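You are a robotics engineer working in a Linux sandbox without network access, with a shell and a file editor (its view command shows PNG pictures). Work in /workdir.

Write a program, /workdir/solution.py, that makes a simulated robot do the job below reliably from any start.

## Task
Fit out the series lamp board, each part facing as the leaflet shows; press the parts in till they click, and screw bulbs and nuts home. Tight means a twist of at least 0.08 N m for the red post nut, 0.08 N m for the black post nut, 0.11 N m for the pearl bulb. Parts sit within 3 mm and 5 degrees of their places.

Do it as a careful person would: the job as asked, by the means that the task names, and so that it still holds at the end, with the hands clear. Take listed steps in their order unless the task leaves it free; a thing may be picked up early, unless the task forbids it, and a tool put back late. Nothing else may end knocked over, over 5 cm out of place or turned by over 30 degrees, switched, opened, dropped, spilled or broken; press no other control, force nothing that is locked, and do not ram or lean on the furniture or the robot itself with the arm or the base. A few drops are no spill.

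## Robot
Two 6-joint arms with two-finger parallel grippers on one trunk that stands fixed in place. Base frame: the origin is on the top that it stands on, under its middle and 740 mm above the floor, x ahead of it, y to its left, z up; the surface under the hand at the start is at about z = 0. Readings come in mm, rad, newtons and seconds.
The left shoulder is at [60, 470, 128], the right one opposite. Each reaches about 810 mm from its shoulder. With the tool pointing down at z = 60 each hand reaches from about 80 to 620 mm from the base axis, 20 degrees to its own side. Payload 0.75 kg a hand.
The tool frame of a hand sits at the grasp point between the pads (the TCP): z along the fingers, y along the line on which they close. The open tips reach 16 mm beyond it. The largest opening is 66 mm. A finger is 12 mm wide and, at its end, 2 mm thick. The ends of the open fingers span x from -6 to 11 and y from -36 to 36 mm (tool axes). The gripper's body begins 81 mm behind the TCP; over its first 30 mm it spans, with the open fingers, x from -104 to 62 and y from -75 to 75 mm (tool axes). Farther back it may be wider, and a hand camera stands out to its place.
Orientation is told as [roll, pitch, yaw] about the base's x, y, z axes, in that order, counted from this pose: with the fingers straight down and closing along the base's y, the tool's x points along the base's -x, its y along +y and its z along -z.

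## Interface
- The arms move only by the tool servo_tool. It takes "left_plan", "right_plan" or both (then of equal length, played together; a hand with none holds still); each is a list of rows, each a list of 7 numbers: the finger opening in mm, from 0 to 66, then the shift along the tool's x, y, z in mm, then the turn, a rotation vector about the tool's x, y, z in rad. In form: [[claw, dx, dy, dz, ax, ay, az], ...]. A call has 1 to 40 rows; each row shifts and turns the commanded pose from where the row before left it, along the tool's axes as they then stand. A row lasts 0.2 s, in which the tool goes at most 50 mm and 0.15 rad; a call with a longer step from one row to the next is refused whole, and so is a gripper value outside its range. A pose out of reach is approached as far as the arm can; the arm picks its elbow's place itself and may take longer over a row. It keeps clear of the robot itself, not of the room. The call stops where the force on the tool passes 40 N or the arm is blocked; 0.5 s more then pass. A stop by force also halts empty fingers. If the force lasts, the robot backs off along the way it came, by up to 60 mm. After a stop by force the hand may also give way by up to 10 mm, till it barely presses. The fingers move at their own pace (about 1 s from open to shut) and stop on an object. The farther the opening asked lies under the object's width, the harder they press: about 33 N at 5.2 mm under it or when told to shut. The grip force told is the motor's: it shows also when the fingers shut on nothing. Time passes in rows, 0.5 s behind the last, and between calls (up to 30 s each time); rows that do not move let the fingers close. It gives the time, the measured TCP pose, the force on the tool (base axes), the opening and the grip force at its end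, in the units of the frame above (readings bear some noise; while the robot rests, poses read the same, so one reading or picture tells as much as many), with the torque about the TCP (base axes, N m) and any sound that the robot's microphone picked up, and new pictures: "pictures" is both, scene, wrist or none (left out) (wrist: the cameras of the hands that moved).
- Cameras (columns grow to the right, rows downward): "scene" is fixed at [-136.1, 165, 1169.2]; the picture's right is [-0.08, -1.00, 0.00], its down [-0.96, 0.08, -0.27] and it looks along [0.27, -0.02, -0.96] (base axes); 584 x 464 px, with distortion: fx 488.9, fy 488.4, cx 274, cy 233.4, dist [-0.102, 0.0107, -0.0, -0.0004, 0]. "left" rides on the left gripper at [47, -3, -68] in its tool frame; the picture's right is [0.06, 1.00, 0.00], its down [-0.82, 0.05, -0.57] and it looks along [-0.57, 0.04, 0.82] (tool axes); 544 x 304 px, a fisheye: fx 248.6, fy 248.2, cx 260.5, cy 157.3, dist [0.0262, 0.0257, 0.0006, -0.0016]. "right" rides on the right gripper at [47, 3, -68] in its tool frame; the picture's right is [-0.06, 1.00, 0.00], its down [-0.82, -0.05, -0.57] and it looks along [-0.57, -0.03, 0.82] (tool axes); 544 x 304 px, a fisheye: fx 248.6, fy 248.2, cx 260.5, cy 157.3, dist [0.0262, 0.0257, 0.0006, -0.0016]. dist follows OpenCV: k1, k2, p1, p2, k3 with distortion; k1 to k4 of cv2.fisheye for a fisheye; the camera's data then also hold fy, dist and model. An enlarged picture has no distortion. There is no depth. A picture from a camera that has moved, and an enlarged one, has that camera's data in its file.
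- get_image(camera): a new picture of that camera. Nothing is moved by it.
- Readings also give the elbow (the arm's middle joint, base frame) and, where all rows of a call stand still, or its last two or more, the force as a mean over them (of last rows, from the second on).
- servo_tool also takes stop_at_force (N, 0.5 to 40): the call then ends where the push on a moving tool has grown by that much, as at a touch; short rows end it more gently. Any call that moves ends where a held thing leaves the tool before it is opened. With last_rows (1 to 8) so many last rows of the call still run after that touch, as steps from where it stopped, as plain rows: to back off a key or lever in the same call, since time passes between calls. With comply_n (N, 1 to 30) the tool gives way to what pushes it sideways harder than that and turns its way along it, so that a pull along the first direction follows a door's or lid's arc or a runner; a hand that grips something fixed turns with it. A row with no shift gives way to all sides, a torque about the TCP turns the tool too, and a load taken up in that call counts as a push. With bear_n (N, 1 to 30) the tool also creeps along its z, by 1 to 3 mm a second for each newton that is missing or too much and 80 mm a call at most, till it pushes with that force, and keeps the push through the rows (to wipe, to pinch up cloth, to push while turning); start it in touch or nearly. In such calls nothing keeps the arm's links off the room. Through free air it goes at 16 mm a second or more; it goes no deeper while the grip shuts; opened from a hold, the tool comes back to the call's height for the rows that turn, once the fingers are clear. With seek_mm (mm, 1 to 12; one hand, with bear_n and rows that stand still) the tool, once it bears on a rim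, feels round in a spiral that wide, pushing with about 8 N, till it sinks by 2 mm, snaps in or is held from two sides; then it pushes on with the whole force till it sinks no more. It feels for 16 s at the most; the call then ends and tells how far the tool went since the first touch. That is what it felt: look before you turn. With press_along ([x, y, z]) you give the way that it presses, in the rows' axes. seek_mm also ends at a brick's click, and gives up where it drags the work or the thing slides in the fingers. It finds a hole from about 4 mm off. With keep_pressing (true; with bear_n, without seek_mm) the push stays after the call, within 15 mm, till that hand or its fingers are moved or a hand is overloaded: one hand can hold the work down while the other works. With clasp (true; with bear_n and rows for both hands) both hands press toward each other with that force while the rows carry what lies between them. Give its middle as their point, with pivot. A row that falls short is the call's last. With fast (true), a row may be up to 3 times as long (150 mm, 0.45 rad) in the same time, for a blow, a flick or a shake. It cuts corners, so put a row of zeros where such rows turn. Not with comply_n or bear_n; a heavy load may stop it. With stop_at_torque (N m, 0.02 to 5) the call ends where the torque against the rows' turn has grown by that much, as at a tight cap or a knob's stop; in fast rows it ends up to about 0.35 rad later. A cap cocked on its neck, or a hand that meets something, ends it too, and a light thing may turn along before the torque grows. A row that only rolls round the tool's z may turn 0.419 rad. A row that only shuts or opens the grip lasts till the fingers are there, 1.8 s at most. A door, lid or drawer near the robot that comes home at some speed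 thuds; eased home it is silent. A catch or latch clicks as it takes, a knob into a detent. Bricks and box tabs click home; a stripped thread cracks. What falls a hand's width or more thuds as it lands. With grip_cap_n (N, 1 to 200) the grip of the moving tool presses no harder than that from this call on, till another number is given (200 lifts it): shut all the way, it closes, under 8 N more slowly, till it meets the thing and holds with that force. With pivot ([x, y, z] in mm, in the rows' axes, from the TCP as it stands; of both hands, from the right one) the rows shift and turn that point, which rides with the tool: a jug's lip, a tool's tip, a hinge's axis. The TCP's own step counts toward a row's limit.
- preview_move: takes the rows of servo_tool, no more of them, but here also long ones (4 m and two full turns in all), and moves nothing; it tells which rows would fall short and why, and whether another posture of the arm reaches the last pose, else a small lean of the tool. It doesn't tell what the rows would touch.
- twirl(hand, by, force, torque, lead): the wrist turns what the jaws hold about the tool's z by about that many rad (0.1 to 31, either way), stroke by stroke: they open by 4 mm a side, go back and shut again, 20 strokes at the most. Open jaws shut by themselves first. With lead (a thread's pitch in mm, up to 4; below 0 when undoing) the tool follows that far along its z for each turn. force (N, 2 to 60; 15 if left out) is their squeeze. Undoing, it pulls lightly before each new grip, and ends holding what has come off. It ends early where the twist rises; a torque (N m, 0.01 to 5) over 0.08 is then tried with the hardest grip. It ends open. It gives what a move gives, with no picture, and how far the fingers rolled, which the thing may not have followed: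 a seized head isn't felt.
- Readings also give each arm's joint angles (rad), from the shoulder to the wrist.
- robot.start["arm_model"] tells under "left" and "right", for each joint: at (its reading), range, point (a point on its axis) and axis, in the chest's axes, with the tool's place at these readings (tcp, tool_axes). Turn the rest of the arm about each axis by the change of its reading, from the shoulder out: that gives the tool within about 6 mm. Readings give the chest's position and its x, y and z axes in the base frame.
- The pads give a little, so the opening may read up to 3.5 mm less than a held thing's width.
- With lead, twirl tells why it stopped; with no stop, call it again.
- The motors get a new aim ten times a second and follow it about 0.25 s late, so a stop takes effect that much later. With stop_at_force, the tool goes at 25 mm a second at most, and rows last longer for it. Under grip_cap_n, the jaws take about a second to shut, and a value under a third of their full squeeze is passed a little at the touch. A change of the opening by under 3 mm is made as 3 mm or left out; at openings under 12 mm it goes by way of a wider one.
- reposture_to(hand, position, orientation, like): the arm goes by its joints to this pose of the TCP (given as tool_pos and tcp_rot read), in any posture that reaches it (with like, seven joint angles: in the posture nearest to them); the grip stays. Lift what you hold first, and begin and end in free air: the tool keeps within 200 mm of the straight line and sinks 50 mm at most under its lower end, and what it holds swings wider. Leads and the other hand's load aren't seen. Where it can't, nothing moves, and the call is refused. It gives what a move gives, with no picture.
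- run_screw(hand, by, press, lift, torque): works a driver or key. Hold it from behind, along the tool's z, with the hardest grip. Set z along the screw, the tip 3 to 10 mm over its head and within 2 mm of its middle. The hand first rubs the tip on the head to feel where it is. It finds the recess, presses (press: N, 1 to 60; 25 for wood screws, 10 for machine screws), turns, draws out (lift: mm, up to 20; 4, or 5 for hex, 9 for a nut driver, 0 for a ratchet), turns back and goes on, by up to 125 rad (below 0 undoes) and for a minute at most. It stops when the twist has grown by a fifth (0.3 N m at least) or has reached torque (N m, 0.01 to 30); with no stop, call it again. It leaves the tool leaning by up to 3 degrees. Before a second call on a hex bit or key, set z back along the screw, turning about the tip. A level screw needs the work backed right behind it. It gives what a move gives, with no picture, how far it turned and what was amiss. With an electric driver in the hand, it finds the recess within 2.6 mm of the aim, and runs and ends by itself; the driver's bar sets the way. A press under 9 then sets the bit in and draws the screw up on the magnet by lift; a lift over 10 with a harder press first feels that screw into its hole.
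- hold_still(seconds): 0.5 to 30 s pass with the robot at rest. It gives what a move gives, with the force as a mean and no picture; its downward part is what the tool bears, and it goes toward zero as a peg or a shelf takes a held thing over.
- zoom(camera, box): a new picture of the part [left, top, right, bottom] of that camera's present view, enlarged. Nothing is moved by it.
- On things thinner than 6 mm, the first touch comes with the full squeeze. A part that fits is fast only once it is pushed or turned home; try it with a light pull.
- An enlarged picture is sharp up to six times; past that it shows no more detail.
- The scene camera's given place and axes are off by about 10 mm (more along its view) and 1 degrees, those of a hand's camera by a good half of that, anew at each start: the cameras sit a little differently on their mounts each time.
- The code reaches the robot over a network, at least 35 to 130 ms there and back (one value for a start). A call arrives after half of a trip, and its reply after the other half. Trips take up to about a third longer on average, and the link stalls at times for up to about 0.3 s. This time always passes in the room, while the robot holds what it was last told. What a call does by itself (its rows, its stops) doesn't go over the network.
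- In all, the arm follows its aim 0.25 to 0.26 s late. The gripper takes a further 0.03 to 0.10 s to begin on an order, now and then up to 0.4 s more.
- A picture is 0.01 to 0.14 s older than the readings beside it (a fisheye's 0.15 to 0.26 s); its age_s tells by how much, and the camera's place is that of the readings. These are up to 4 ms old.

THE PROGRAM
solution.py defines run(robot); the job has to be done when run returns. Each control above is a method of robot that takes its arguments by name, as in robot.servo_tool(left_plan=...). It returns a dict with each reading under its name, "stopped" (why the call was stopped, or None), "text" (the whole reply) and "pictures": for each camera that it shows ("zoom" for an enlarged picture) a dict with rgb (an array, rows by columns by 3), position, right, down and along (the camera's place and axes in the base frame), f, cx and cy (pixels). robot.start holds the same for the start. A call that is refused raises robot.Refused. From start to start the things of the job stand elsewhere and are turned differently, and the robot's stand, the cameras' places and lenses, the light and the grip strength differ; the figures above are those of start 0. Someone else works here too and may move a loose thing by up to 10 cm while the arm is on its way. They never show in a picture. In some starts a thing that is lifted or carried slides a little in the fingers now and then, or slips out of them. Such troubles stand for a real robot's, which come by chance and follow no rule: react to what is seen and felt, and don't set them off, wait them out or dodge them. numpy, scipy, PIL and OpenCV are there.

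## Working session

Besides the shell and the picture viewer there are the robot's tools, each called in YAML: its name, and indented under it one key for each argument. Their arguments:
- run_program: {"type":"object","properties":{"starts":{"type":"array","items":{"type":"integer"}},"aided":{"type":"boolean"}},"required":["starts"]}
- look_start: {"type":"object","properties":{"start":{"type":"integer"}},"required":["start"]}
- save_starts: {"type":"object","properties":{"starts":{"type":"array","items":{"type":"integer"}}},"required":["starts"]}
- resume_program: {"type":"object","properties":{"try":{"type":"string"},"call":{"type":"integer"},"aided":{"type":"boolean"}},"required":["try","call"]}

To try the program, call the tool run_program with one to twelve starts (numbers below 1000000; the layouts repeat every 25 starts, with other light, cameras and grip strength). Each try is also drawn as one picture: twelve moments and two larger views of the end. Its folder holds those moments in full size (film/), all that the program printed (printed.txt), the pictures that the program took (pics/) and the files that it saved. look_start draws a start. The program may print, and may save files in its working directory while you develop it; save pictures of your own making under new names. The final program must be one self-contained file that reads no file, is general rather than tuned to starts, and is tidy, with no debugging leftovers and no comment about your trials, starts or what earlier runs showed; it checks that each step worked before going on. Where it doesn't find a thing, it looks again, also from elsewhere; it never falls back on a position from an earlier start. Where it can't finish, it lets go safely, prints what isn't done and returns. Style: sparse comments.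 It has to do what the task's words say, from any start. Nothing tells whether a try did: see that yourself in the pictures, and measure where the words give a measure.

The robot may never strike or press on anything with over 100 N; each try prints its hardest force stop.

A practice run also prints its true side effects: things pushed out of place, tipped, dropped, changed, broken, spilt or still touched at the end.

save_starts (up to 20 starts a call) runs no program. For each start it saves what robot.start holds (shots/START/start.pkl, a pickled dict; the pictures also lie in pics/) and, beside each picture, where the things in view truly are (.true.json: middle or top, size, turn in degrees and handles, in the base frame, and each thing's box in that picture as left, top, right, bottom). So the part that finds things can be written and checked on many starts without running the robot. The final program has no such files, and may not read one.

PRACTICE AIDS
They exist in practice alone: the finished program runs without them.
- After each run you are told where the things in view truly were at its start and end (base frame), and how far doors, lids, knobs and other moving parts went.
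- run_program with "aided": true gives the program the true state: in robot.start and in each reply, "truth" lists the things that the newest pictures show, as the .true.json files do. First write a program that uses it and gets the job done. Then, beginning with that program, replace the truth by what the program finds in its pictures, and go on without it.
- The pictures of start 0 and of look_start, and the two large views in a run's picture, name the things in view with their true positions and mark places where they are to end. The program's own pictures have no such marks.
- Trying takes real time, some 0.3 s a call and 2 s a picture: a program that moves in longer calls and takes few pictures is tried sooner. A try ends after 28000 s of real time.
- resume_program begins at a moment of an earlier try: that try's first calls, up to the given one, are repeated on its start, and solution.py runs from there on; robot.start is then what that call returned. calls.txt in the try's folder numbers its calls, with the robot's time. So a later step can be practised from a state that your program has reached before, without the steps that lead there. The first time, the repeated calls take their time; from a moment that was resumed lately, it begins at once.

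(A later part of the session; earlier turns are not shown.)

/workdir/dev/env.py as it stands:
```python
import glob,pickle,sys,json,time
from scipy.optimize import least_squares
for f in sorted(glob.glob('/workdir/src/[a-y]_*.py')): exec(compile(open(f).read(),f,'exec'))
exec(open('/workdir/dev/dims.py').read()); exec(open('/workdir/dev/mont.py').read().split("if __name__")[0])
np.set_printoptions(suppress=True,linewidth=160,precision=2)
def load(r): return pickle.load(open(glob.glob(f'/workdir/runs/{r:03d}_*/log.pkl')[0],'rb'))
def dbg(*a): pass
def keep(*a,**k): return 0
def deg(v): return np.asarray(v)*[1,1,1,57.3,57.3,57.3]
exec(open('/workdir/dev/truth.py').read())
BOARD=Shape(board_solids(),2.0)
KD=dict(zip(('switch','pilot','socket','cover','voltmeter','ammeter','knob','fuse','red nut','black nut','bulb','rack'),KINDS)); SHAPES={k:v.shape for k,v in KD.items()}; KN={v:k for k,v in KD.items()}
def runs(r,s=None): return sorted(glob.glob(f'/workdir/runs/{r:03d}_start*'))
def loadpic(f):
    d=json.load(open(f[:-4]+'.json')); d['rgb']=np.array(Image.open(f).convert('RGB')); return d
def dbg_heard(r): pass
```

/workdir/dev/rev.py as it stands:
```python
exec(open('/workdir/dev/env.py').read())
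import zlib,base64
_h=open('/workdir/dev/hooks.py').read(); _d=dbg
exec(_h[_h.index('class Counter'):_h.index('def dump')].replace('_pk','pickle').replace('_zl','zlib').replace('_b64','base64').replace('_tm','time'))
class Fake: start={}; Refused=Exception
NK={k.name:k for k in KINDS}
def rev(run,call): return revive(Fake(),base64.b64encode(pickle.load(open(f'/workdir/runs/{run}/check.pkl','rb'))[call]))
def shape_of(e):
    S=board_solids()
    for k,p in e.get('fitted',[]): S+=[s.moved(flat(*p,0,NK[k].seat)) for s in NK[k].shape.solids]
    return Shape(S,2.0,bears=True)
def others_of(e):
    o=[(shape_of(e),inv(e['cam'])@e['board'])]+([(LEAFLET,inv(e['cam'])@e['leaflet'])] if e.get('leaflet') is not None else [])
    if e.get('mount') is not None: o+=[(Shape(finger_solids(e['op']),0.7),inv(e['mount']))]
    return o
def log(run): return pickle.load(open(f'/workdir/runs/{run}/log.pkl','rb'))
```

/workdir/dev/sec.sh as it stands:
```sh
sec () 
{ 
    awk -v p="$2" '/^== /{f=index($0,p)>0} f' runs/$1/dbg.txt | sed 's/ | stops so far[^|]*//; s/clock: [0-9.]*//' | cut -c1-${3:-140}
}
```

```bash
cd /workdir && sed -n 300,520p src/l_work.py | grep -v "^\s*dbg(\|^\s*keep("; sed -n 95,196p src/d_models.py
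```

```text
    def has_entered(self, site):
        return self.load.arm.clicked or self.height_at(site) < (self.load.kind.entry + self.load.kind.rest) / 2

    def back_off(self, site, why):
        load = self.load
        load.arm.move(shift(z=load.kind.entry + 18 - self.height_at(site)) @ load.arm.tool, 8.0)
        raise Setback(why)

    def sink(self, site, force):
        """Lets the load down into its place, feeling round where it stands on the rim."""
        load, arm, kind = self.load, self.load.arm, self.load.kind
        arm.clicked = False
        arm.lower(site @ shift(z=kind.entry) @ inv(load.H), kind.entry - kind.rest, *load.aim)
        for options in ({}, {"seek_mm": 3}):
            if not self.has_entered(site):
                arm.bear(force, **options)
        if not self.has_entered(site):
            self.back_off(site, "it doesn't go in")

    def review(self, site, anew=False):
        """Looks how the load stands in its place, and takes a square hold of it if it has slid."""
        load, arm = self.load, self.load.arm
        arm.relax()
        self.sight_load()
        seen = inv(site) @ load.T
        if arm.clicked:
            return
        if not self.has_entered(site) or tilt_of(seen) > 0.2:
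            self.back_off(site, "it doesn't go in")
        if load.slid or anew:
            P = site @ flat(0, 0, yaw_of(seen) if load.kind.round else 0, seen[2, 3])
            arm.grip(load.grasp.width + 9)
            arm.move(P @ load.grasp.T, 5.0)
            arm.settle(P @ load.grasp.T, 1.0, 1.5, 3)
            load.H = inv(arm.tool) @ P
            arm.grip(0)
            self.sight_load()

    def press(self, site):
        """Presses the load in till it has clicked, and stays in when the fingers open."""
        load, arm, kind = self.load, self.load.arm, self.load.kind
        self.sink(site, 8)
        for attempt, force in enumerate((24, 30, 30)):
            if not arm.clicked and (attempt or load.slid or kind.round):
                self.review(site, attempt > 1)
                if kind.round and abs(self.yaw_at(site)) > 0.02 and not arm.clicked:
                    arm.spin(self.yaw_at(site), rest=1)
            if not arm.clicked:
                arm.bear(force)
                self.height_at(site)
            if arm.clicked:
                self.release()
                if arm.clicked:
                    return
                arm.grip(0)
        arm.relax()
        if not arm.clicked:
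            self.back_off(site, "it doesn't click")

    def true_up(self, site):
        """Turns a round part in its seat till it is seen to face the right way; tells whether it does."""
        load, arm = self.load, self.load.arm
        for _ in range(4):
            self.release()
            site = self.resight(site)
            load.H = inv(arm.tool) @ site @ flat(0, 0, self.yaw_at(site), load.kind.seat)
            self.sight_load()
            if arm.clicked and abs(self.yaw_at(site)) < 0.04:
                return True
            arm.grip(0)
            self.sight_load()
            arm.spin(self.yaw_at(site), 0.03, rest=2)
            if not arm.clicked:
                arm.bear(24)
        return False

    def screw(self, site):
        """Turns the load home in strokes, slowly toward the end of its thread; tells whether it got tight."""
        load, arm, kind = self.load, self.load.arm, self.load.kind
        pitch, turns, tight = kind.thread
        self.sink(site, 5)
        if load.slid:
            self.review(site)
        arm.bear(5)
        arm.relax()
        end, T, trim = self.height_at(site) - pitch * turns, arm.tool, np.zeros(3)
        left, stalls, proof = 2 * np.pi * turns, 0, 0.0
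        while left > -4 * np.pi and stalls < 14:
            start, quick, halted = arm.roll, left > 1.9, False
            angle = min(2.85 - start, left - 1.5 if quick else 0.95)
            if angle > 0.3:
                step, limit = (0.41, 0.25) if quick else (0.1, 1.25 * tight)
                reply = arm.spin(angle, step, shift(*trim) @ T, pitch, stop_at_torque=limit)
                rolled = arm.roll - start
                left -= rolled
                T = shift(z=-pitch * rolled / (2 * np.pi)) @ T
                halted = bool(reply["stopped"]) or load.lost or (left < 0 and norm(arm.miss(T)[0][:2]) > 3.5)
            stalls += halted
            if halted and arm.roll < 2.6 and (left < 1.0 or stalls > 2) and not load.lost:
                start = arm.roll
                sure = self.snug(tight) * (1.0 if left < 1.0 else 0.5)
                proof = proof + sure if sure else 0.0
                if proof >= 1:
                    return True
                left -= arm.roll - start
            if halted or arm.roll > 2.4:
                arm.grip(load.grasp.width + 9)
                if halted and left < 1.0:
                    site = self.resight(site)
                T = site @ shift(z=max(end + pitch * left / (2 * np.pi), kind.seat)) @ load.grasp.T
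                arm.spin(-2.85 - arm.roll, T=shift(*trim) @ T)
                miss, _ = arm.miss(T)
                trim += 0.6 * np.clip(miss, -4, 4)
                with suppress(Setback):
                    arm.settle(rolled_like(T, arm.tool), 2.0 if left > 1.9 else 1.3, 2.5, 3, TIP, 0.06)
                arm.grip(0)
        return False

    def snug(self, tight):
        """Gives the load a last bit of a turn; tells from 0 to 1 how sure it is to be tight.

        It is sure where the load resists hard, or where the fingers slip after a lasting twist.
        """
        arm, twists, lasting = self.load.arm, [0.0] * 3, 0.0
        while len(twists) < 19 and arm.roll < 2.97:
            arm.spin(0.03, rest=2)
            twists.append(-arm.read[:3, 2] @ arm.reading("ft_torque") - ROLL_FRICTION)
            lasting = max(lasting, np.mean(twists[-4:]))
            if np.mean(twists[-2:]) > tight + 0.1 or twists[-1] > 0.28:
                return 1.0
            if lasting > tight + 0.03 and np.mean(twists[-2:]) < lasting - 0.045:
                return 1.0
        return 0.5 * (lasting > tight + 0.03)

    def install(self, site, place):
        kind = self.load.kind
        if not kind.thread:
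            self.press(site)
            if kind.round and not self.true_up(site):
                self.undone[kind, place] = "it doesn't face the right way"
        elif not self.screw(site):
            self.undone[kind, place] = "it doesn't get tight"
        self.room.add_fitted(kind, place)
        self.let_go()

    def advance(self, kind, place):
        """Takes the next step toward having a part of this kind in its place."""
        load = self.load
        if load is None:
            self.fetch(kind, place)
        elif load.lost:
            dbg_look(load.arm)
            self.load = None
            self.search(load.T[:3, 3])
        elif load.tries >= 3:
            load.grasp.cost += 25
            self.put_aside()
        elif load.route.purpose != "fit":
            self.put_down(load.route.goal)
        else:
            self.install(self.offer(place), place)

    def persist(self, step, done, tries):
        """Repeats a step, whatever goes wrong in it, till its aim is reached; tells whether it is."""
        for _ in range(tries):
            if done():
                break
            try:
                step()
            except (Setback, self.robot.Refused, ValueError, cv2.error) as setback:
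        return done()

    def fit_part(self, kind, place):
        self.seek(kind)
        self.undone.pop((kind, place), None)
        try:
            if kind is COVER and any(other in STEPS[0] for other, _ in self.undone):
                raise Defeat("a module is missing under it")
            if not self.persist(lambda: self.advance(kind, place), lambda: (kind, place) in self.room.fitted, 40):
                raise Defeat("it fails again and again")
        except Defeat as defeat:
            self.undone[kind, place] = str(defeat)
        self.persist(self.put_aside, lambda: not self.load or self.load.lost, 3)
        self.load = None

    def fit_all(self):
        """Fits the parts in the leaflet's order; those that fail get a second turn at the end."""
        for kind, place in 2 * [(kind, place) for kind in KINDS for place in kind.places]:
            if (kind, place) not in self.room.fitted and dbg_wanted(self, kind, place):
                self.fit_part(kind, place)

    def work(self):
        if self.persist(self.get_bearings, lambda: self.has_bearings, 3):
            dbg_checkpoint(self, "survey")
            self.persist(lambda: self.survey(KINDS), lambda: not self.lacking(KINDS), 2)
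            self.fit_all()
        else:
            print("Nothing is done: the board is nowhere to be seen.")
        self.persist(lambda: self.make_way(None), lambda: self.working is None, 3)
        for (kind, place), why in self.undone.items():
            print(f"Not done: the {kind.name} at {place} on the board: {why}.")


def run(robot):
    Fitter(robot).work()


def resting_faces(solids, middle):
    """The outward normals of the faces on which a body can lie."""
    corners = np.concatenate([s.rings.reshape(-1, 3) for s in solids if np.ptp(s.rings[..., 2]) > 1])
    hull = ConvexHull(corners)
    a, b, c = np.moveaxis(corners[hull.simplices], 1, 0)
    normals, offsets = hull.equations[:, :3], hull.equations[:, 3]
    feet = middle - normals * (normals @ middle + offsets)[:, None]
    area = np.linalg.norm(np.cross(b - a, c - a), axis=1)
    width = area / np.linalg.norm([b - a, c - b, a - c], axis=2).max(0)
    return normals[((feet @ normals.T + offsets).max(1) < 0.8) & (area > 24) & (width > 1.7)]


class Kind:
    """A sort of thing, the ways to hold it, and its places on the board.

    It looks the same after a turn by `period` (0: any turn), and no tilt beyond `upset` has to be told apart.
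    Its bottom meets the board at the height `entry`, sinks freely to `rest` and is home at `seat`.
    A grip is (turn, width, height of the contact, length of finger beyond the contact);
    a thread is (pitch, turns from end to end, twist that counts as tight in N m).
    """

    def __init__(self, name, solids, hue, period=2 * np.pi, grips=(), places=(), entry=TOP, seat=TOP, thread=None,
                 upset=np.pi):
        self.name, self.hue, self.period, self.grips, self.places = name, hue, period, grips, places
        self.entry, self.seat, self.thread, self.upset = entry, seat, thread, upset
        self.rest = seat + (thread[0] * thread[1] if thread else 2.0)
        self.vertices = np.concatenate([s.rings.reshape(-1, 3) for s in solids])
        self.size = np.r_[2 * np.abs(self.vertices[:, :2]).max(0), self.vertices[:, 2].max()]
        self.middle = UP * self.size[2] / 2
        self.round = len(solids[0].rings[0]) > 4
        spacing = float(np.clip(self.size.max() / 55, 0.4, 1.5))
        self.shape = Shape(solids, spacing, bears=not places)
        self.whole = Shape([s.edged() for s in solids], spacing, 0.45)
        self.corners = np.r_[rect(*self.size[:2], 0), rect(*self.size)]
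        self.hover = 6.0 if self.size[0] > 100 else 3.0
        self.rests = resting_faces(solids, self.middle)
        self.tipping = np.arctan2(np.ptp(solids[0].rings[0, :, :2], axis=0).min(), 1.1 * self.size[2])

    def yaws(self, step):
        return np.arange(0, max(self.period - 1e-6, 1e-6), step)

    def falls(self):
        """The turns in which it may lie after a fall."""
        ways = np.arange(0, self.period or 1, np.pi / 2)
        tilts = [turn((t, 0, 0)) @ turn((0, 0, way)) for t in (0, 0.6, 1.2, 1.7, 2.4, np.pi) if t <= self.upset
                 for way in (ways if 0 < t < np.pi else ways[:1])]
        return [turn((0, 0, yaw)) @ tilt for tilt in tilts for yaw in np.arange(24) * np.pi / 12]

    def lowest(self, T):
        return float((self.vertices @ T[2, :3]).min() + T[2, 3])

    def rocked(self, up, level=UP):
        """How far its corners are lifted when the direction `up` of its own axes is upright in place of `level`."""
        return float(np.ptp(self.corners @ (up - level)))

    def lying(self, rot, x, y, floor):
        """Its pose when turned by `rot`, with its middle over (x, y) and its lowest point on the level `floor`."""
        middle = rot @ self.middle
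        return pose((x - middle[0], y - middle[1], floor - self.lowest(pose(rot=rot))), rot)

    def lookalike_turns(self):
        """The turns after which only its marks tell a difference."""
        return [] if self.round else self.yaws(np.pi / 2 if abs(self.size[0] - self.size[1]) < 5 else np.pi)[1:]


def square_grips(across_y, across_x, height):
    return [(k * np.pi / 2, across_x if k % 2 else across_y, height, 4.0) for k in range(4)]


def round_grips(width, height, depth, count=16):
    return [(k * 2 * np.pi / count, width, height, depth) for k in range(count)]


SWITCH = Kind("switch module", switch_solids(), "light", grips=square_grips(40, 22, 18.5),
              places=[(-135, -62), (-107, -62), (-79, -62)], seat=37)
PILOT = Kind("pilot lamp module", module_solids() + [box(16.8, 32.8, 24, 25.3, "red")], "light", np.pi,
             square_grips(40, 22, 18.5), [(-51, -62)], seat=37)
SOCKET = Kind("three-pin module", socket_solids(), "light", grips=square_grips(40, 44, 18.5), places=[(-12, -62)],
              seat=37)
COVER = Kind("cover plate", cover_solids(), "teal", grips=[(0, 58, 5.5, 3), (np.pi, 58, 5.5, 3)],
             places=[(-68, -62)], entry=61, upset=0)
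VOLTMETER = Kind("voltmeter", voltmeter_solids(), "light", grips=round_grips(50.4, 19, 4.5), places=[(68, 63)], seat=36)
AMMETER = Kind("ammeter", ammeter_solids(), "light", grips=square_grips(48, 48, 19), places=[(138, 63)], seat=36)
KNOB = Kind("knob", knob_solids(), "dark", grips=round_grips(26, 7.5, 4), places=[(20, 4)], entry=58, seat=48)
FUSE = Kind("fuse carrier", fuse_solids(), "light", np.pi, square_grips(14, 36, 21.5), [(-135, 4), (-60, 4)],
            entry=60, seat=51)
RED_NUT, BLACK_NUT = (Kind(colour + " nut", nut_solids(colour), hue, 0, round_grips(16.8, 10, 5), [(x, 4)],
                           entry=65, seat=53, thread=(1.0, 6, 0.08), upset=1.7)
                      for colour, hue, x in (("red", "red", 85), ("black", "dark", 140)))
BULB = Kind("bulb", bulb_solids(), "light", 0, round_grips(44, 52.5, 14) + round_grips(44, 52.5, 26),
            [(-70, 63), (-140, 63), (0, 63)], entry=76, seat=56.5, thread=(3.6, 2.5, 0.11))
RACK = Kind("rack", rack_solids(), "yellow", np.pi)

STEPS = [[SWITCH, PILOT, SOCKET], [COVER], [VOLTMETER, AMMETER], [KNOB, FUSE], [RED_NUT, BLACK_NUT], [BULB]]
KINDS = [kind for step in STEPS for kind in step] + [RACK]
FOOT = Shape([drum(211, 0, 10, "black", n=8).moved(flat(0, 0, np.pi / 8)), drum(130, 10, 76, "black")], 8.0)
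MAST = Shape([drum(104, 0, 70, "steel")], 8.0)
LEAFLET = Shape([box(1, 420, 0, 297, "white").moved(twist([0, 0, 0, 0, np.pi / 6, 0]))], 8.0)
```

```bash
cd /workdir && sed -n 1,94p src/d_models.py; . dev/sec.sh; echo; sec 041_start14 "fuse carrier (-60" 150 | grep -v "lower\|settled\|lacking\|\[\]" | head -60
```

```text
# ---------------------------------------------------------------- the board, its parts and the fingers

TOP = 48.0


def board_solids():
    S = [box(360, 200, 0, TOP, "wood", lines=[1], uprights=False), decal(rect(110.2, 40.2, TOP, 110, -62), "cream")]
    S += [decal(rect(19.6, 34.6, TOP, x, -62), "pit") for x in (-135, -107, -79, -51)]
    S += [decal(rect(41.6, 34.6, TOP, -12, -62), "pit"), decal(ring(42.5, TOP, 68, 63), "pit"),
          decal(rect(38.6, 38.6, TOP, 138, 63), "pit")]
    for x in (-140, -70, 0):
        S += [drum(52, TOP, 55.6, "cream", x, 63), drum(38, 55.6, 76, "cream", x, 63, lines=[1]),
              decal(ring(26.6, 76, x, 63), "well")]
    for x in (-135, -60):
        S += [box(53.7, 25.7, TOP, 59.7, "white", x, 4), decal(rect(34.6, 12.6, 59.7, x, 4), "pit")]
    S += [drum(5, TOP, 58, "steel", 20, 4, 12, lines=[], uprights=False)]
    S += [decal(ring(2.4, TOP, 20 + 19 * np.sin(a), 4 + 19 * np.cos(a), 10), "white") for a in 0.698 * np.arange(4)]
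    for x, colour in ((85, "red"), (140, "black")):
        stud = [ring(d, z, x, 4, 12) for d, z in ((6, 53), (6, 63), (4, 65))]
        S += [drum(21, TOP, 53, colour, x, 4), Solid(stud, "brass", lines=[0, 2])]
    return S


def module_solids(extra=0.0):
    body = [rect(22 + extra, 39.9, 12.5), rect(22 + extra, 39.9, 21.9), rect(19.5 + extra, 37.7, 24)]
    return [box(19 + extra, 34, 0, 11, "slate", lines=[], uprights=False), box(26 + extra, 46, 11, 12.5, "white"),
            Solid(body, "white")]


def switch_solids():
    def sloped(corners):
        return corners + np.outer(26.05 + 0.113 * corners[:, 1], UP)

    return module_solids() + [Solid([rect(16, 31.4, 23), sloped(rect(16, 31.4, 0))], "white", lines=[1]),
                              Solid([sloped(rect(8, 3.7, z, 0, 11.65)) for z in (-0.1, 0.25)], "red", [1], False)]


def socket_solids():
    holes = ((7.1, 0, 10.5), (5.4, 9.5, -9), (5.4, -9.5, -9))
    return module_solids(22) + [decal(ring(d, 24, x, y, 16), "bore") for d, x, y in holes]


def cover_solids():
    ends = [-92.0] + [x + s * 11.3 for x in (-67, -39, -11, 17) for s in (-1, 1)] + [33.7, 78.3, 92.0]
    bars = [(184, 8.7, 0, s * 24.65) for s in (1, -1)]
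    bars += [(b - a, 40.6, (a + b) / 2, 0) for a, b in zip(ends[::2], ends[1::2])]
    return [box(w, l, 0, 9, "teal", x, y, lines=[1], uprights=False, walls="shade") for w, l, x, y in bars]


def voltmeter_solids():
    return [drum(42, 0, 12, "black", lines=[], uprights=False),
            Solid([ring(50.4, 12), ring(50.4, 23.9), ring(48.3, 25.2)], "black"),
            decal(ring(43.8, 25.2, n=40), "cream"), box(26, 7.8, 25.2, 25.9, "black", 0, -11.8)]


def ammeter_solids():
    return [box(38, 38, 0, 12, "black", lines=[], uprights=False), box(47.8, 47.8, 11.8, 25.3, "black"),
            decal(rect(42.8, 42.8, 26), "cream"), decal(rect(25.5, 7.8, 26.15, 0, -11.4), "black")]


def bore_below(d):
    return decal(ring(d, 0, n=16), "bore", 2).moved(pose(rot=DOWN_AXES))


def knob_solids():
    return [drum(26, 0, 10.5, "black", walls="shade"), Solid([ring(26, 10.5), ring(23, 18.1)], "black", lines=[1]),
            decal(rect(2.2, 9.5, 18.4, 0, 6.6), "white", 3), bore_below(5.6)]


def fuse_solids():
    return [box(34, 12, 0, 9, "brass", lines=[], uprights=False), cushion(46, 18, 8.6, 15, 1.3, "white"),
            cushion(36, 14, 14.7, 28.8, 2.05, "white")]


def rack_solids():
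    return [box(220, 50, 0, 20, "beech")] + [decal(ring(28.6, 20, x), "pit") for x in (-75, 0, 75)]


def bulb_solids():
    globe = [ring(44.4 * np.cos(a), 52.7 + 22.2 * np.sin(a)) for a in np.radians(np.linspace(-42, 86, 11))]
    return [Solid([ring(22, 0), ring(24.6, 2), ring(24.6, 23.6)], "steel", lines=[0, 1]),
            Solid([ring(25.8, 23.6), ring(32.5, 37.8)], "white", lines=[0]), Solid(globe, "white", lines=range(1, 11))]


def nut_solids(colour):
    return [drum(16.8, 0, 18, colour), decal(ring(6.4, 18, n=16), "bore", 2), bore_below(6.4)]


def finger_solids(opening):
    sections = ((35.8, 17.3, -30, -0.7, 13.25), (10, 1.55, 16, 3, 0.68))
    fingers = [Solid([rect(w, l, z, x, s * (opening / 2 + y)) for w, l, z, x, y in sections], "finger", lines=[1])
               for s in (1, -1)]
    return fingers + [box(137, 145, -34, -30, "finger", -51.5, s * (opening / 2 + 77.5), lines=[], uprights=False)
                      for s in (1, -1)]

== fuse carrier (-60, 4) call 381 clock 624.90
  route left fit [344.05  78.17] 4.31 lean 0 w 36 d 4.00 at [207.01 249.65] 121.22 end tilt 0.00 0.00
    part 102 0.80 0.80 [-1.07 -0.25  0.34  0.15 -0.46  0.41]
    near 104 0.83 [ 0.05  0.02  0.36  0.14  0.04 -0.12]
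    grip 34.80 36 32.30
  FORCED fuse carrier [-142.  -67.  132.] call 389
  SETBACK forced drop 
  LOST at [278.96 155.19 115.45] 392
        look 105
    hints left [(0.76, [268.0, 244.0, 9.0])]
    hints left [(0.67, [268.0, 244.0, 9.0])]
    hints left [(0.75, [268.0, 245.0, 9.0])]
    seen fuse carrier 1.00 [260.79 257.04  10.97] 29.36 tilt 98.71
  route left rescue [247.64 273.05] 553.33 lean -0.10 w 36 d 4.00 at [260.79 257.04] 29.36 end tilt 98.71 0.10
    near 109 0.57 [-0.26  0.26  0.48 -2.64  0.05  0.03]
    grip 44.80 36 33.00
    held 110 0.58 0.58 [-0.12 -0.04  0.95  0.15  0.2   0.45]
    down [248.13 272.63  10.12] -0.86 98.55
        look 111
        look 112
    hints left [(0.8, [261.0, 279.0, 9.0])]
    seen fuse carrier 0.52 [266.39 279.66   0.  ] 119.08 tilt 0.00
  route left fit [344.05  78.17] 3.63 lean 0 w 36 d 4.00 at [266.39 279.66] 119.08 end tilt 0.00 0.00
    part 115 0.38 0.43 [  0.84  -3.61 -10.36  -5.44   1.78  -0.17]
    hints left [(0.68, [260.0, 279.0, 9.0])]
    hints left [(0.8, [261.0, 280.0, 9.0]), (0.4, [611.0, 233.0, 24.0])]
    seen fuse carrier 0.54 [263.62 282.2    0.  ] 119.07 tilt 0.00
  SETBACK it isn't where it was 
  route left fit [344.05  78.17] 7.00 lean 0 w 36 d 4.00 at [263.62 282.2 ] 119.07 end tilt 0.00 0.00
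    part 122 0.31 0.42 [-6.    2.36 -6.95  1.5  -0.12 -0.13]
    near 124 0.31 [-0.14 -2.44  2.43  0.08  0.    0.26]
      HALT | stopped in row 2 (left hand): the force on the tool passed its limit at 52 N (the readings are from after the stop); the commanded pose i
  SETBACK stopped in row 2 (left hand): the force on the tool passed its limit at 52 N (the readings are from after the stop); the commanded pose is n
  route left fit [344.05  78.17] 23.66 lean 0 w 36 d 4.00 at [264.48 275.81] 118.94 end tilt 0.00 0.00
    part 125 0.30 0.33 [ 4.28 -0.39  2.56 -0.65 -0.06  0.74]
    hints left [(0.66, [261.0, 279.0, 9.0])]
    hints left [(0.75, [262.0, 279.0, 9.0]), (0.36, [648.0, 230.0, 22.0])]
    seen fuse carrier 0.55 [264.77 281.84   0.  ] 119.33 tilt 0.00
  SETBACK it isn't where it was 
  route left fit [344.05  78.17] 26.99 lean 0 w 36 d 4.00 at [264.77 281.84] 119.33 end tilt 0.00 0.00
    part 132 0.30 0.41 [-6.43  2.5  -7.39  1.16  0.3  -0.14]
    near 134 0.30 [ 0.14 -2.53  2.95  0.08  0.05  0.1 ]
      HALT | stopped in row 2 (left hand): the force on the tool passed its limit at 42 N (the readings are from after the stop); the commanded pose i
  SETBACK stopped in row 2 (left hand): the force on the tool passed its limit at 42 N (the readings are from after the stop); the commanded pose is n
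  route left fit [344.05  78.17] 28.12 lean 0 w 14 d 4.00 at [265.74 275.02] 119.20 end tilt 0.00 0.00
    part 135 0.50 0.51 [ 3.84 -2.32  3.62  3.88 -1.12  0.18]
    near 137 0.43 [ 2.26 -1.04  3.81  0.06  0.11  0.05]
    grip 0.00 14 25.90
  SETBACK the fingers didn't close on it squarely 
  route left fit [344.05  78.17] 35.09 lean 0 w 14 d 4.00 at [265.89 279.5 ] 119.34 end tilt 0.00 0.00
    part 138 0.38 0.47 [ 4.53 -0.69 13.4   0.43  0.5   0.21]
    hints left [(0.81, [261.0, 279.0, 9.0])]
    hints left [(0.77, [263.0, 279.0, 9.0])]
    seen fuse carrier 0.54 [265.44 281.67   0.  ] 119.30 tilt 0.00
  SETBACK it isn't where it was 
  route left fit [344.05  78.17] 38.91 lean 0.20 w 36 d 4.00 at [265.44 281.67] 119.30 end tilt 0.00 0.20
    part 145 0.46 0.47 [-0.93 -1.28  3.22 -4.56  0.38  0.13]
    near 147 0.29 [ 4.74 -0.39 -5.45  0.03 -0.06  0.01]
  SETBACK it has been moved 
  route left fit [344.05  78.17] 40.52 lean -0.20 w 36 d 4.00 at [267.01 281.48] 119.42 end tilt 0.00 0.20
```

```bash
cd /workdir && sed -n 1,291p src/j_plan.py | grep -v "^\s*dbg(\|^\s*keep("; sed -n 45,90p src/h_room.py
```

```text
# ---------------------------------------------------------------- choosing grasps and ways

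HOURS = np.arange(12) * np.pi / 6
CROSSINGS = ((100, 0), (100, 70), (125, 0), (150, 0), (150, 70), (150, 150), (200, 0), (200, 150), (270, 150))


class Grasp:
    """The tool's pose T in a part's axes, leaning about the line on which the fingers close."""

    def __init__(self, T, width, depth, lean, cost, play=16):
        self.T, self.width, self.depth, self.lean, self.cost = T, width, depth, lean, cost
        self.opening = min(66.0, round(width + play))


def leaning(lean):
    return turn((0, lean, 0)) @ DOWN_AXES


@lru_cache
def grasps_of(kind):
    """The grasps from above of an upright part; it rocks least when held square and across its long side."""
    grasps, widest = [], max(width for _, width, _, _ in kind.grips)
    for turned, width, height, depth in kind.grips:
        for lean in (0, 0.2, -0.2, 0.4, -0.4):
            rise = 0.0 if kind is BULB else max(0.0, depth * (np.cos(lean) - 1) + 5 * abs(np.sin(lean)))
            T = flat(0, 0, turned, height + rise) @ pose(rot=leaning(lean))
            T = T @ shift(0 if kind.thread else -2, 0, depth - TIP[2])
            cost = 60 * abs(lean) + 1.2 * max(depth - 14, 0) + 1.2 * (widest - width)
            grasps.append(Grasp(T, width, depth, lean, cost))
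    return grasps


def pinches(thing, outward):
    """The lines on which the fingers may close on a thing as it lies: point, direction and width."""
    kind, rot = thing.kind, thing.T[:3, :3]
    _, width, height, _ = kind.grips[0]
    point, side = apply(thing.T, UP * height), np.cross(UP, rot[:, 2])
    if not kind.round:
        lines = [(point, rot @ (-np.sin(turned), np.cos(turned), 0), width) for turned, width, _, _ in kind.grips]
    elif norm(side) < 0.2:
        lines = [(point, turn(UP * k * np.pi / 8) @ np.cross(UP, outward), width) for k in range(16)]
    else:
        swings = (0, 0.3, -0.3, 0.6, -0.6) if kind is BULB else (0,)
        lines = [(point, s * turn(UP * swing) @ unit(side), width) for swing in swings for s in (1, -1)]
    lines += [(thing.middle, s * rot[:, 2], kind.size[2]) for s in (1, -1) if kind is not BULB]
    return [line for line in lines if abs(line[1][2]) < 0.8]


def grasps_as_it_lies(thing, outward):
    kind, rot = thing.kind, thing.T[:3, :3]
    depth, grasps = kind.grips[0][3], []
    for point, line, width in pinches(thing, outward):
        x, tips = unit(np.cross(line, UP)), hand_points(round(width + 8))
        axis = np.abs(x @ rot).argmax()
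        slack = 3 * x if kind.round else rot[:, axis] * np.clip(kind.size[axis] / 2 - 11, 3, 25)
        for slide, lean in product((0, 1, -1), np.arange(-9, 10) * 0.1):
            T = pose(point + slide * slack, np.c_[x, line, np.cross(x, line)] @ leaning(lean))
            T = T @ shift(-2, 0, depth - TIP[2])
            rise = max(0.0, thing.floor + 2 - apply(T, tips[tips[:, 2] > 0])[:, 2].min())
            if rise < 6.5:
                G = inv(thing.T) @ backed_off(T, rise)
                cost = 30 * lean ** 2 + 4 * rise + 60 * abs(line[2]) + 25 * abs(slide)
                cost += 600 * (rise > 5) + 600 * max(abs(line[2]) - 0.45, 0)
                grasps += [Grasp(G, width, depth, lean, cost, 20), Grasp(G, width, depth, lean, cost + 25, 9)]
    return grasps


def ways_down(thing, grasp):
    """The turns in which a thing so held may be let go, each with its cost: upright, halfway there, or swung round."""
    kind, up = thing.kind, grasp.T[2, :3]
    ways = [(0, thing.T[:3, :3]) if thing.standing else (550, turn(UP * np.pi / 2) @ thing.T[:3, :3])]
    if abs(up[1]) < 0.6 and not thing.standing:
        erect = np.arctan2(up[0], -up[2])
        leans = [(120 * abs(share), erect + share * kind.tipping) for share in np.linspace(-0.6, 0.6, 9)]
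        if thing.T[2, 2] < -0.6:
            leans += [(200 + 600 * more, erect + s * (1.3 + more)) for s in (1, -1) for more in np.arange(9) * 0.05]
        for cost, lean in leans:
            if abs(wrap(lean)) < (0.95 if cost < 200 else 1.15):
                rot = turn((np.arcsin(up[1]), 0, 0)) @ leaning(lean) @ grasp.T[:3, :3].T
                ways.append((cost + 30 * wrap(lean) ** 2 + 100 * abs(up[1]), rot))
    return ways


class Route:
    """One carry: an arm, its grasp, and the part's pose at the end; its purpose is to fit, relay or rescue the part."""

    def __init__(self, cost, arm, grasp, goal, purpose):
        self.cost, self.arm, self.grasp, self.goal, self.purpose = cost, arm, grasp, goal, purpose


class Room:
    """What is known to stand where."""

    def __init__(self, arms):
        self.arms = arms
        self.board = self.leaflet = None
        self.things, self.fitted, self.shunned = [], [], []
        self.solids = board_solids()
        self.shape = Shape(self.solids, 2.0, bears=True)

    def add_fitted(self, kind, place):
        self.fitted.append((kind, place))
        self.solids += [s.moved(flat(*place, 0, kind.seat)) for s in kind.shape.solids]
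        self.shape = Shape(self.solids, 2.0, bears=True)

    def blocks(self, without=None):
        """All obstacles but the robot itself; the board's body comes first."""
        blocks = [] if self.board is None else blocks_of(self.solids, self.board)
        if self.leaflet is not None:
            blocks += [Block(self.leaflet @ twist([0, 0, 0, 0, np.pi / 6, 0]) @ shift(z=150), (4, 214, 152)),
                       Block(self.leaflet @ shift(100, 0, 40), (80, 214, 40))]
        return blocks + [thing.block() for thing in self.things if thing is not without]

    def is_table(self, p):
        """Whether a point lies over the open table."""
        x, y, _ = (np.inf,) * 3 if self.leaflet is None else apply(inv(self.leaflet), p)
        return x < -22 or abs(y) > 215

    @property
    def mast(self):
        return np.mean([arm.shoulder for arm in self.arms], 0) - (60, 0, 0)

    def own_blocks(self):
        feet = [post(arm.shoulder, radius, height) for arm in self.arms for radius, height in ((100, 70), (60, 170))]
        return feet + [post(self.mast, 52, 70), post(self.mast, 28, 900)]

    def rate(self, arm, T, opening, blocks, own, ground=0.0, least=3.0, ample=14.0):
        """The cost of standing at T: infinite where the arm can't, or where the hand would touch something."""
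        stretch = arm.stretch(T)
        if stretch > FULL_STRETCH - 2:
            return np.inf
        points = apply(T, hand_points(opening))
        if points[:, 2].min() < ground + 0.5:
            return np.inf
        clear = gap(points, blocks, ample)
        if clear < least:
            return np.inf
        q = arm.calibration.joints(T)
        margin = np.minimum(q - JOINT_RANGE[:, 0], JOINT_RANGE[:, 1] - q).min()
        clear_of_self = gap(points, own, 26.0)
        if margin < 0.16 or q[4] < 0.25 or clear_of_self < 4:
            return np.inf
        if clear_of_self < 26 or arm.near_foot(T):
            clear_of_self = min([clear_of_self] + [foot_gap(arm, arm.raised(T, h)) - 13 for h in (0, 35)])
        if clear_of_self < (4 if least > 0 else -5):
            return np.inf
        return (60 * (1 - clear / ample) ** 2 + 0.15 * (26 - clear_of_self) ** 2 + 0.025 * max(stretch - 560, 0) ** 2
                + 1.5 * abs(q[5]))

    def rate_place(self, arm, kind, place, H, width):
        """The cost of holding a part at its place, with its pose H in the tool's axes, and that pose of the part."""
        own, blocks = self.own_blocks(), self.blocks()[1:]
        best = (np.inf, None)
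        for yaw in np.arange(0, 6.28, kind.period or np.pi / 8):
            S = self.board @ flat(*place, yaw, kind.seat)
            T = S @ inv(H)
            excess = arm.stretch(shift(z=kind.entry - kind.seat) @ T) - FULL_STRETCH
            if excess < (20 if kind.thread else 1):
                T = arm.within_reach(T, FULL_STRETCH - 3) if kind.thread else T
                cost = self.rate(arm, T, min(width + 8, 66.0), blocks, own, TOP, 0.3, 5.0)
                cost += (1 if kind.thread else 8) * max(excess + 12, 0) + 11 * max(excess, 0)
                best = min(best, (cost, S), key=lambda entry: entry[0])
        return best

    def endings(self, kind, place):
        """The routes that end at a place of the board, cheapest first, without their beginnings."""
        routes, known = [], {}
        for arm in self.arms:
            for grasp in grasps_of(kind):
                if kind.thread and grasp.lean:
                    continue
                key = (arm, grasp.depth if kind.thread else grasp)
                if key not in known:
                    known[key] = grasp, self.rate_place(arm, kind, place, inv(grasp.T), grasp.width)
                first, (cost, S) = known[key]
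                if cost < np.inf:
                    cost += grasp.cost + 600 * grasp.lean ** 2
                    routes.append(Route(cost, arm, grasp, S @ first.T @ inv(grasp.T), "fit"))
        return sorted(routes, key=lambda route: route.cost)

    def direct_routes(self, thing, endings):
        blocks, own, routes = self.blocks(thing), self.own_blocks(), []
        for end in endings:
            T = thing.T @ end.grasp.T
            cost = self.rate(end.arm, T, end.grasp.opening, blocks, own)
            if cost < np.inf:
                spin = abs(end.arm.joints(T)[5] - end.arm.joints(end.goal @ end.grasp.T)[5])
                routes.append(Route(cost + end.cost + spin, end.arm, end.grasp, end.goal, "fit"))
        return sorted(routes, key=lambda route: route.cost)

    def free_spots(self, thing, arms):
        """Empty spots of the table, the handiest for all the given arms first."""
        x, y = np.meshgrid(np.arange(0, 480, 20.0), np.arange(-500, 501, 20.0))
        spots = np.c_[x.ravel(), y.ravel(), np.full(x.size, 8.0)]
        clear = np.min([block.distance(spots) for block in self.blocks(thing) + self.own_blocks()], 0)
        clear -= thing.kind.size[:2].min() / 2
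        reach = np.array([np.linalg.norm(spots[:, :2] - arm.shoulder[:2], axis=1) for arm in arms])
        cost = (np.maximum(reach.max(0) - 540, 0) + np.maximum(260 - reach.min(0), 0) + 1.5 * np.maximum(55 - clear, 0)
                + 0.03 * np.linalg.norm(spots[:, :2] - thing.T[:2, 3], axis=1))
        return [spots[k, :2] for k in np.argsort(cost) if clear[k] > 18 and reach[:, k].max() < 680]

    def relay_routes(self, thing, endings):
        """Routes that stand the thing on the table, where one of the endings can take it up."""
        kind, blocks, own = thing.kind, self.blocks(thing), self.own_blocks()
        beginnings = [(self.rate(arm, thing.T @ grasp.T, grasp.opening, blocks, own) + grasp.cost, arm, grasp)
                      for arm in self.arms for grasp in grasps_of(kind)]
        beginnings = sorted((b for b in beginnings if b[0] < np.inf), key=lambda b: b[0])
        routes = []
        for first in self.arms:
            for second in self.arms:
                begins = [b for b in beginnings if b[1] is first][:14]
                ends = [end for end in endings if end.arm is second][:16]
                if not begins or not ends:
                    continue
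                for k, spot in enumerate(self.free_spots(thing, (first, second))[:60]):
                    if k >= 8 and min((r.cost for r in routes), default=np.inf) < begins[0][0] + ends[0].cost + 20 + k:
                        break
                    for yaw in HOURS:
                        Q = flat(*spot, yaw)
                        if gap(apply(Q, kind.shape.points[::6]), blocks + own, 15.0) < 15:
                            continue
                        a, grasp = self.cheapest(first, Q, [(b[0], b[2]) for b in begins], blocks, own)
                        if a < np.inf:
                            b, _ = self.cheapest(second, Q, [(end.cost, end.grasp) for end in ends], blocks, own)
                            if b < np.inf:
                                routes.append(Route(a + b, first, grasp, Q, "relay"))
        return sorted(routes, key=lambda route: route.cost)

    def rescue_routes(self, thing, least):
        """Routes that take a thing up, however it lies, and set it down on a roomy spot, upright if that can be."""
        kind, blocks, own, floor = thing.kind, self.blocks(thing), self.own_blocks(), thing.floor
        plans, routes = [], []
        for arm in self.arms:
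            for grasp in grasps_as_it_lies(thing, unit((thing.middle - arm.shoulder) * (1, 1, 0))):
                T = thing.T @ grasp.T
                cost = grasp.cost + stoop(T)
                cost += 60 * sum(norm((inv(T) @ other)[:3, :3] - np.eye(3)) < 0.4 for other in self.shunned)
                if cost < np.inf:
                    cost += self.rate(arm, T, grasp.opening, blocks[int(floor == TOP):], own, floor - 1, least, 8.0)
                for more, rot in ways_down(thing, grasp) if cost < np.inf else ():
                    plans.append((cost + more + stoop(kind.lying(rot, 0, 0, 0) @ grasp.T), arm, grasp, rot))
        spots = {arm: self.free_spots(thing, [arm])[:60:3] for arm in self.arms}
        plans = sorted((plan for plan in plans if plan[0] < np.inf), key=lambda plan: plan[0])
        for cost, arm, grasp, rot in plans[:40]:
            goals = (kind.lying(turn(UP * yaw) @ rot, *spot, 0) for spot in spots[arm] for yaw in HOURS)
            for Q in goals:
                more = self.rate(arm, Q @ grasp.T, min(66.0, grasp.opening + 8), blocks, own, -3, 8.0)
                if more < 12 and gap(apply(Q, kind.whole.points[::6]), blocks + own, 20.0) >= 20:
                    routes.append(Route(cost + more, arm, grasp, Q, "rescue"))
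                    break
            if len(routes) >= 8:
                break
        return sorted(routes, key=lambda route: route.cost)

    def cheapest(self, arm, P, offers, blocks, own):
        """The least of the offers (cost, grasp), sorted by cost, with the cost of that grasp at P added."""
        best = (np.inf, None)
        for cost, grasp in offers:
            if cost >= best[0]:
                break
            total = cost + self.rate(arm, P @ grasp.T, grasp.opening, blocks, own, least=8.0)
            best = min(best, (total, grasp), key=lambda entry: entry[0])
        return best

    def crossing(self, arm, goal, load=None):
        """Joint angles that lead up, across and down to `goal`; `load` holds points of what is carried."""
        points = hand_points(max(round(arm.opening), round(arm.claw)))
        points = points if load is None else np.r_[points, load]
        blocks, start, best = self.blocks(), arm.tool, (-np.inf, None)
        own = self.own_blocks()
        pace = 1.0 if load is None else 0.55
        for floor, draw in CROSSINGS:
            lifted = [arm.raised(T, max(0, floor - apply(T, points)[:, 2].min())) for T in (start, goal)]
            a, b = (arm.joints(T) for T in lifted)
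            middle = arm.calibration.tool((a + b) / 2)
            inward = -draw * unit((middle[:3, 3] - arm.shoulder) * (1, 1, 0))
            bulge = arm.joints(shift(*inward) @ middle) - (a + b) / 2
            n = int(max(np.abs(b - a).max() / 0.125, np.abs(b - a)[:3].sum() / (0.1 * pace))) + 2
            steps = np.cumsum(np.r_[0.5, np.ones(n - 2), 0.5]) / (n - 1)
            across = [a + t * (b - a) + np.sin(np.pi * t) * bulge * (draw > 0) for t in steps]
            swept = [apply(arm.calibration.tool(q), points) for q in across]
            ends = min(gap(swept[0], own, 24.0), gap(swept[-1], own, 24.0))
            clear = min(min(gap(p, blocks, 24.0), gap(p, own, 24.0) - ends + 24, p[:, 2].min() - 58) for p in swept)
            if clear > best[0]:
                best = (clear, arm.line(lifted[0], 40 * pace) + across + arm.line(goal, 20.0, lifted[1]))
            if clear >= 20:
                break
        return best[1]


        for x in np.linspace(-1, 1, 3 + back // 30) * (6 + 0.28 * back) + 2.5:
            for y in (0.1 * back, 2 + 0.445 * back):
                points += [(x, s * (opening / 2 + y), 16 - back) for s in (1, -1)]
    rim = [(62, 0), (62, 25), (30, 45), (25, 75), (0, 75), (-25, 75), (-35, 35), (-70, 25), (-104, 20), (-104, 0)]
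    points += [(x, s * y, z) for x, y in rim for s in (1, -1) for z in (-81, -111, -150)]
    points += [(47, 0, -55), (65, 0, -62), (0, 0, -81), (-50, 0, -81)]
    return np.r_[np.array(points, float), ring(100, -190, n=8), ring(100, -240, n=8)]


def stoop(T):
    """The cost of the hand's body coming near the table."""
    points = hand_points(66.0)
    height = apply(T, points[points[:, 2] < -50])[:, 2].min()
    return 3 * max(12 - height, 0) + 0.8 * max(35 - height, 0) if height > 4 else np.inf


def foot_gap(arm, T):
    """How far the robot reckons the hand to be from the arm's foot: by its readings, and with the fingers wide open."""
    points = apply(arm.chain.forward(arm.joints(T)), hand_points(66.0))
    return gap(points, [Block(shift(*arm.chain.shoulder[:2], 49), UP * 27, 103)], 40.0)


class Thing:
    """A loose thing as it was last seen."""

    def __init__(self, kind, T, quality=1.0, fit=None):
        self.kind, self.T, self.quality, self.fit = kind, T, quality, fit

    @property
    def floor(self):
        """The level on which it rests."""
        return min((0.0, RACK.size[2], TOP), key=lambda z: abs(z - self.kind.lowest(self.T)))

    @property
    def middle(self):
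        return apply(self.T, self.kind.middle)

    @property
    def standing(self):
        """Whether it stands upright on the table."""
        return self.T[2, 2] > 0.99 and self.kind.rocked(self.T[2, :3]) < 10 and not self.floor

    def block(self):
        return block_round(self.kind.corners, self.T, self.kind.round)
```

```bash
cd /workdir && cat dev/drop.py dev/t53.py dev/rev.py | head -80; sed -n 1,30p dev/t60.py
```

```text
# plausible resting poses of dropped parts (height-map descent) and whether the rescue planner has a route
exec(open('/workdir/dev/env.py').read())
import collections
class Fake:
    Refused=Exception
    def __init__(s,d): s.start=d
ORDER=[(k,p) for st in STEPS for k in st for p in k.places]
def room_for(s,stage):
    d=pickle.load(open(f'/workdir/shots/{s}/start.pkl','rb')); B,L=truth(s); v=View(d['pictures']['scene'])
    j=Fitter(Fake(d)); R=j.room; R.board=B
    if s not in LEAF: LEAF[s]=find_leaflet(v,B@inv(find_board(v,v.told,BOARD).T))[1]
    R.leaflet=LEAF[s]; R.things=[Thing(KD[k],P) for k,P in L]
    for n,(k,p) in enumerate(ORDER[:stage+1]):
        c=[t for t in R.things if t.kind is k]
        if c: R.things.remove(c[0])
        if n<stage: R.add_fitted(k,p)
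    return j
LEAF={}
def heightmap(R):
    H=np.zeros((600,800),np.float32)
    for so in R.solids:
        if np.ptp(so.rings[...,2])<1: continue
        for rg in so.rings:
            m=np.zeros(H.shape,np.uint8); cv2.fillConvexPoly(m,np.round(rg[:,:2]+(400,300)).astype(np.int32),1); H=np.maximum(H,m*rg[:,2].max())
    return H
def skin(kind):
    P=[]
    for so in kind.shape.solids:
        if np.ptp(so.rings[...,2])<1: continue
        r=so.rings; n=r.shape[1]; caps=np.concatenate([np.repeat(r[:1].mean(1,keepdims=True),n,1),r,np.repeat(r[-1:].mean(1,keepdims=True),n,1)])
        for a,b in zip(caps,caps[1:]):
            for i in range(n):
                k=(i+1)%n; nu=int(max(norm(a[i]-a[k]),norm(b[i]-b[k]))/3)+2; nv=int(norm(a[i]-b[i])/3)+2
                u,v=np.meshgrid(np.linspace(0,1,nu),np.linspace(0,1,nv)); u=u.reshape(-1,1); v=v.reshape(-1,1)
                P.append((1-v)*((1-u)*a[i]+u*a[k])+v*((1-u)*b[i]+u*b[k]))
    P=np.concatenate(P); _,i=np.unique(np.round(P/1.5),axis=0,return_index=True); return P[i]-kind.middle
def drop(kind,P,H,rng):
    def h(rot,xy):
        Q=P@rot.T; i=np.clip(np.round(Q[:,:2]+xy+(400,300)).astype(int),0,(799,599)); return (H[i[:,1],i[:,0]]-Q[:,2]).max()
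    rot=turn(UP*rng.uniform(0,6.3))@turn(np.r_[rng.normal(0,0.15 if kind is COVER else 0.8,2),0]); xy=rng.uniform((-180,-100),(180,100)); z=h(rot,xy); fails=0
    while fails<120:
        s=rng.choice([0.3,1,2.5]); w=rng.normal(0,s*2/kind.size.max(),3)*(1,1,0.3); w=w if kind is not COVER else rot@((w@rot)*(3,1,1)); d=rng.normal(0,0.5*s,2); r2=turn(w)@rot; z2=h(r2,xy+d)
        if z-6<z2<z-0.12*norm(d)-0.01 or (z2<z-6 and False): rot,xy,z,fails=r2,xy+d,z2,0
        else: fails+=1
    return pose(np.r_[xy,z],rot)@pose(-kind.middle)
def make(stage):
    kind=ORDER[stage][0]; rng=np.random.default_rng(stage); P=skin(kind); H=heightmap(room_for(0,stage).room)
    return [(stage,int(rng.integers(20)),drop(kind,P,H,rng)) for _ in range(40 if kind is COVER else 14)]
def test(c):
    stage,s,T=c; j=room_for(s,stage); R=j.room; t=Thing(ORDER[stage][0],R.board@T); R.things.append(t); t0=time.time()
    if t.standing: return 'standing',0,0
    r=R.rescue_routes(t,-1.5) or R.rescue_routes(t,-6.0); return (round(r[0].cost),round(np.degrees(np.arccos(min(1,r[0].goal[2,2])))),time.time()-t0) if r else ('NONE',0,time.time()-t0)
if __name__=='__main__':
    from multiprocessing import Pool
    import os
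    with Pool(2) as p:
        if not os.path.exists('/workdir/dev/drops.pkl'): pickle.dump(sum(p.map(make,[1,3,4,5,6,7,8,10,11,12,13,15]),[]),open('/workdir/dev/drops.pkl','wb'))
        C=pickle.load(open('/workdir/dev/drops.pkl','rb')); res=p.map(test,C,4)
    pickle.dump(res,open('/workdir/dev/dropres.pkl','wb')); S=collections.defaultdict(list)
    for n,(c,r) in enumerate(zip(C,res)): S[c[0]].append((n,c,r))
    for st,v in S.items():
        k=ORDER[st][0]; print(k.name,len(v),'none',sum(r[0]=='NONE' for _,_,r in v),'asitlay',sum(r[0] not in('NONE','standing') and r[0]>=550 for _,_,r in v),'maxt %.0f'%max(r[2] for _,_,r in v),
            ' '.join(f"#{n}:t{np.degrees(np.arccos(np.clip(c[2][2,2],-1,1))):.0f}z{k.lowest(c[2]):.0f}" for n,c,r in v if r[0]=='NONE'))
exec(open('/workdir/dev/env.py').read())
import collections
class Fake:
    Refused=Exception
    def __init__(s,d): s.start=d
    def reposture_to(s,**k): raise Exception()
ORDER=[k for st in STEPS for k in st]
def one(s):
    d=pickle.load(open(f'shots/{s}/start.pkl','rb')); B,L=truth(s); v=View(d['pictures']['scene'])
    j=Fitter(Fake(d)); R=j.room; R.board=B; R.leaflet=find_leaflet(v,B@inv(find_board(v,v.told,BOARD).T))[1]; R.things=[Thing(KD[k],P) for k,P in L]
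    o=[]
    for kind in ORDER:
        for place in kind.places:
            c=[t for t in R.things if t.kind is kind]
            if c and not kind.thread:
                n=0
                while True:
# hints + cross checks over all search episodes of the given runs
exec(open('/workdir/dev/rev.py').read())
import re,multiprocessing as mp,os
cv2.setNumThreads(1)
_tab={}
def sight_of(e,sh):
    v=View(e['pic']); cam=e['cam']; o=others_of(e)
    o+=[(MAST,inv(cam)@shift(*((sh[0]+sh[1])/2-(60,0,0))[:2]))]+[(FOOT,inv(cam)@shift(*s[:2])) for s in sh]
    hid=covered(v,o[:1]); _tab[e['eye']]=table_colour(v,cam,hid,_tab.get(e['eye'],PALETTE[0]))
    return v,cam,levels(v,_tab[e['eye']],hid),o
def episodes(run):
    s=open(f'/workdir/runs/{run}/dbg.txt').read(); L=log(run); out=[]
    for sec in s.split('\n== ')[1:]:
        name=sec.split(' (')[0]
        for m in re.finditer(r'\n\s+look (\d+)',sec):
            n=int(m.group(1))+1; ns=[]
            while n<len(L) and L[n]['tag']=='scan' and len(ns)<24: ns.append(n); n+=1
            if ns and name in NK: out.append((run,name,ns))
    return out
def work(ep):
    run,name,ns=ep; L=log(run); kind=NK[name]; C=pickle.load(open(f'/workdir/runs/{run}/check.pkl','rb')); j=rev(run,min(C)); sh=[a.shoulder for a in j.arms]
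    res=[]
    for n in ns:
        e=L[n]; S=sight_of(e,sh); known=[Thing(NK[k],T,q) for k,T,q in e['things'] if q>0.6]
        res.append((n,e['eye'],e['cam'],[(h.T,h.quality) for h in find_fallen(*S,known,kind)]))
    nxt=L[ns[-1]+1] if ns[-1]+1<len(L) else {}
    return ep,res,nxt.get('P') if nxt.get('tag') in('near','part') else None
if __name__=='__main__':
    runs=[os.path.basename(d) for a in sys.argv[1:] for d in sorted(glob.glob(f'/workdir/runs/{a}*'))]
    eps=[e for r in runs for e in episodes(r)]; print(len(eps),sum(len(e[2]) for e in eps))
```

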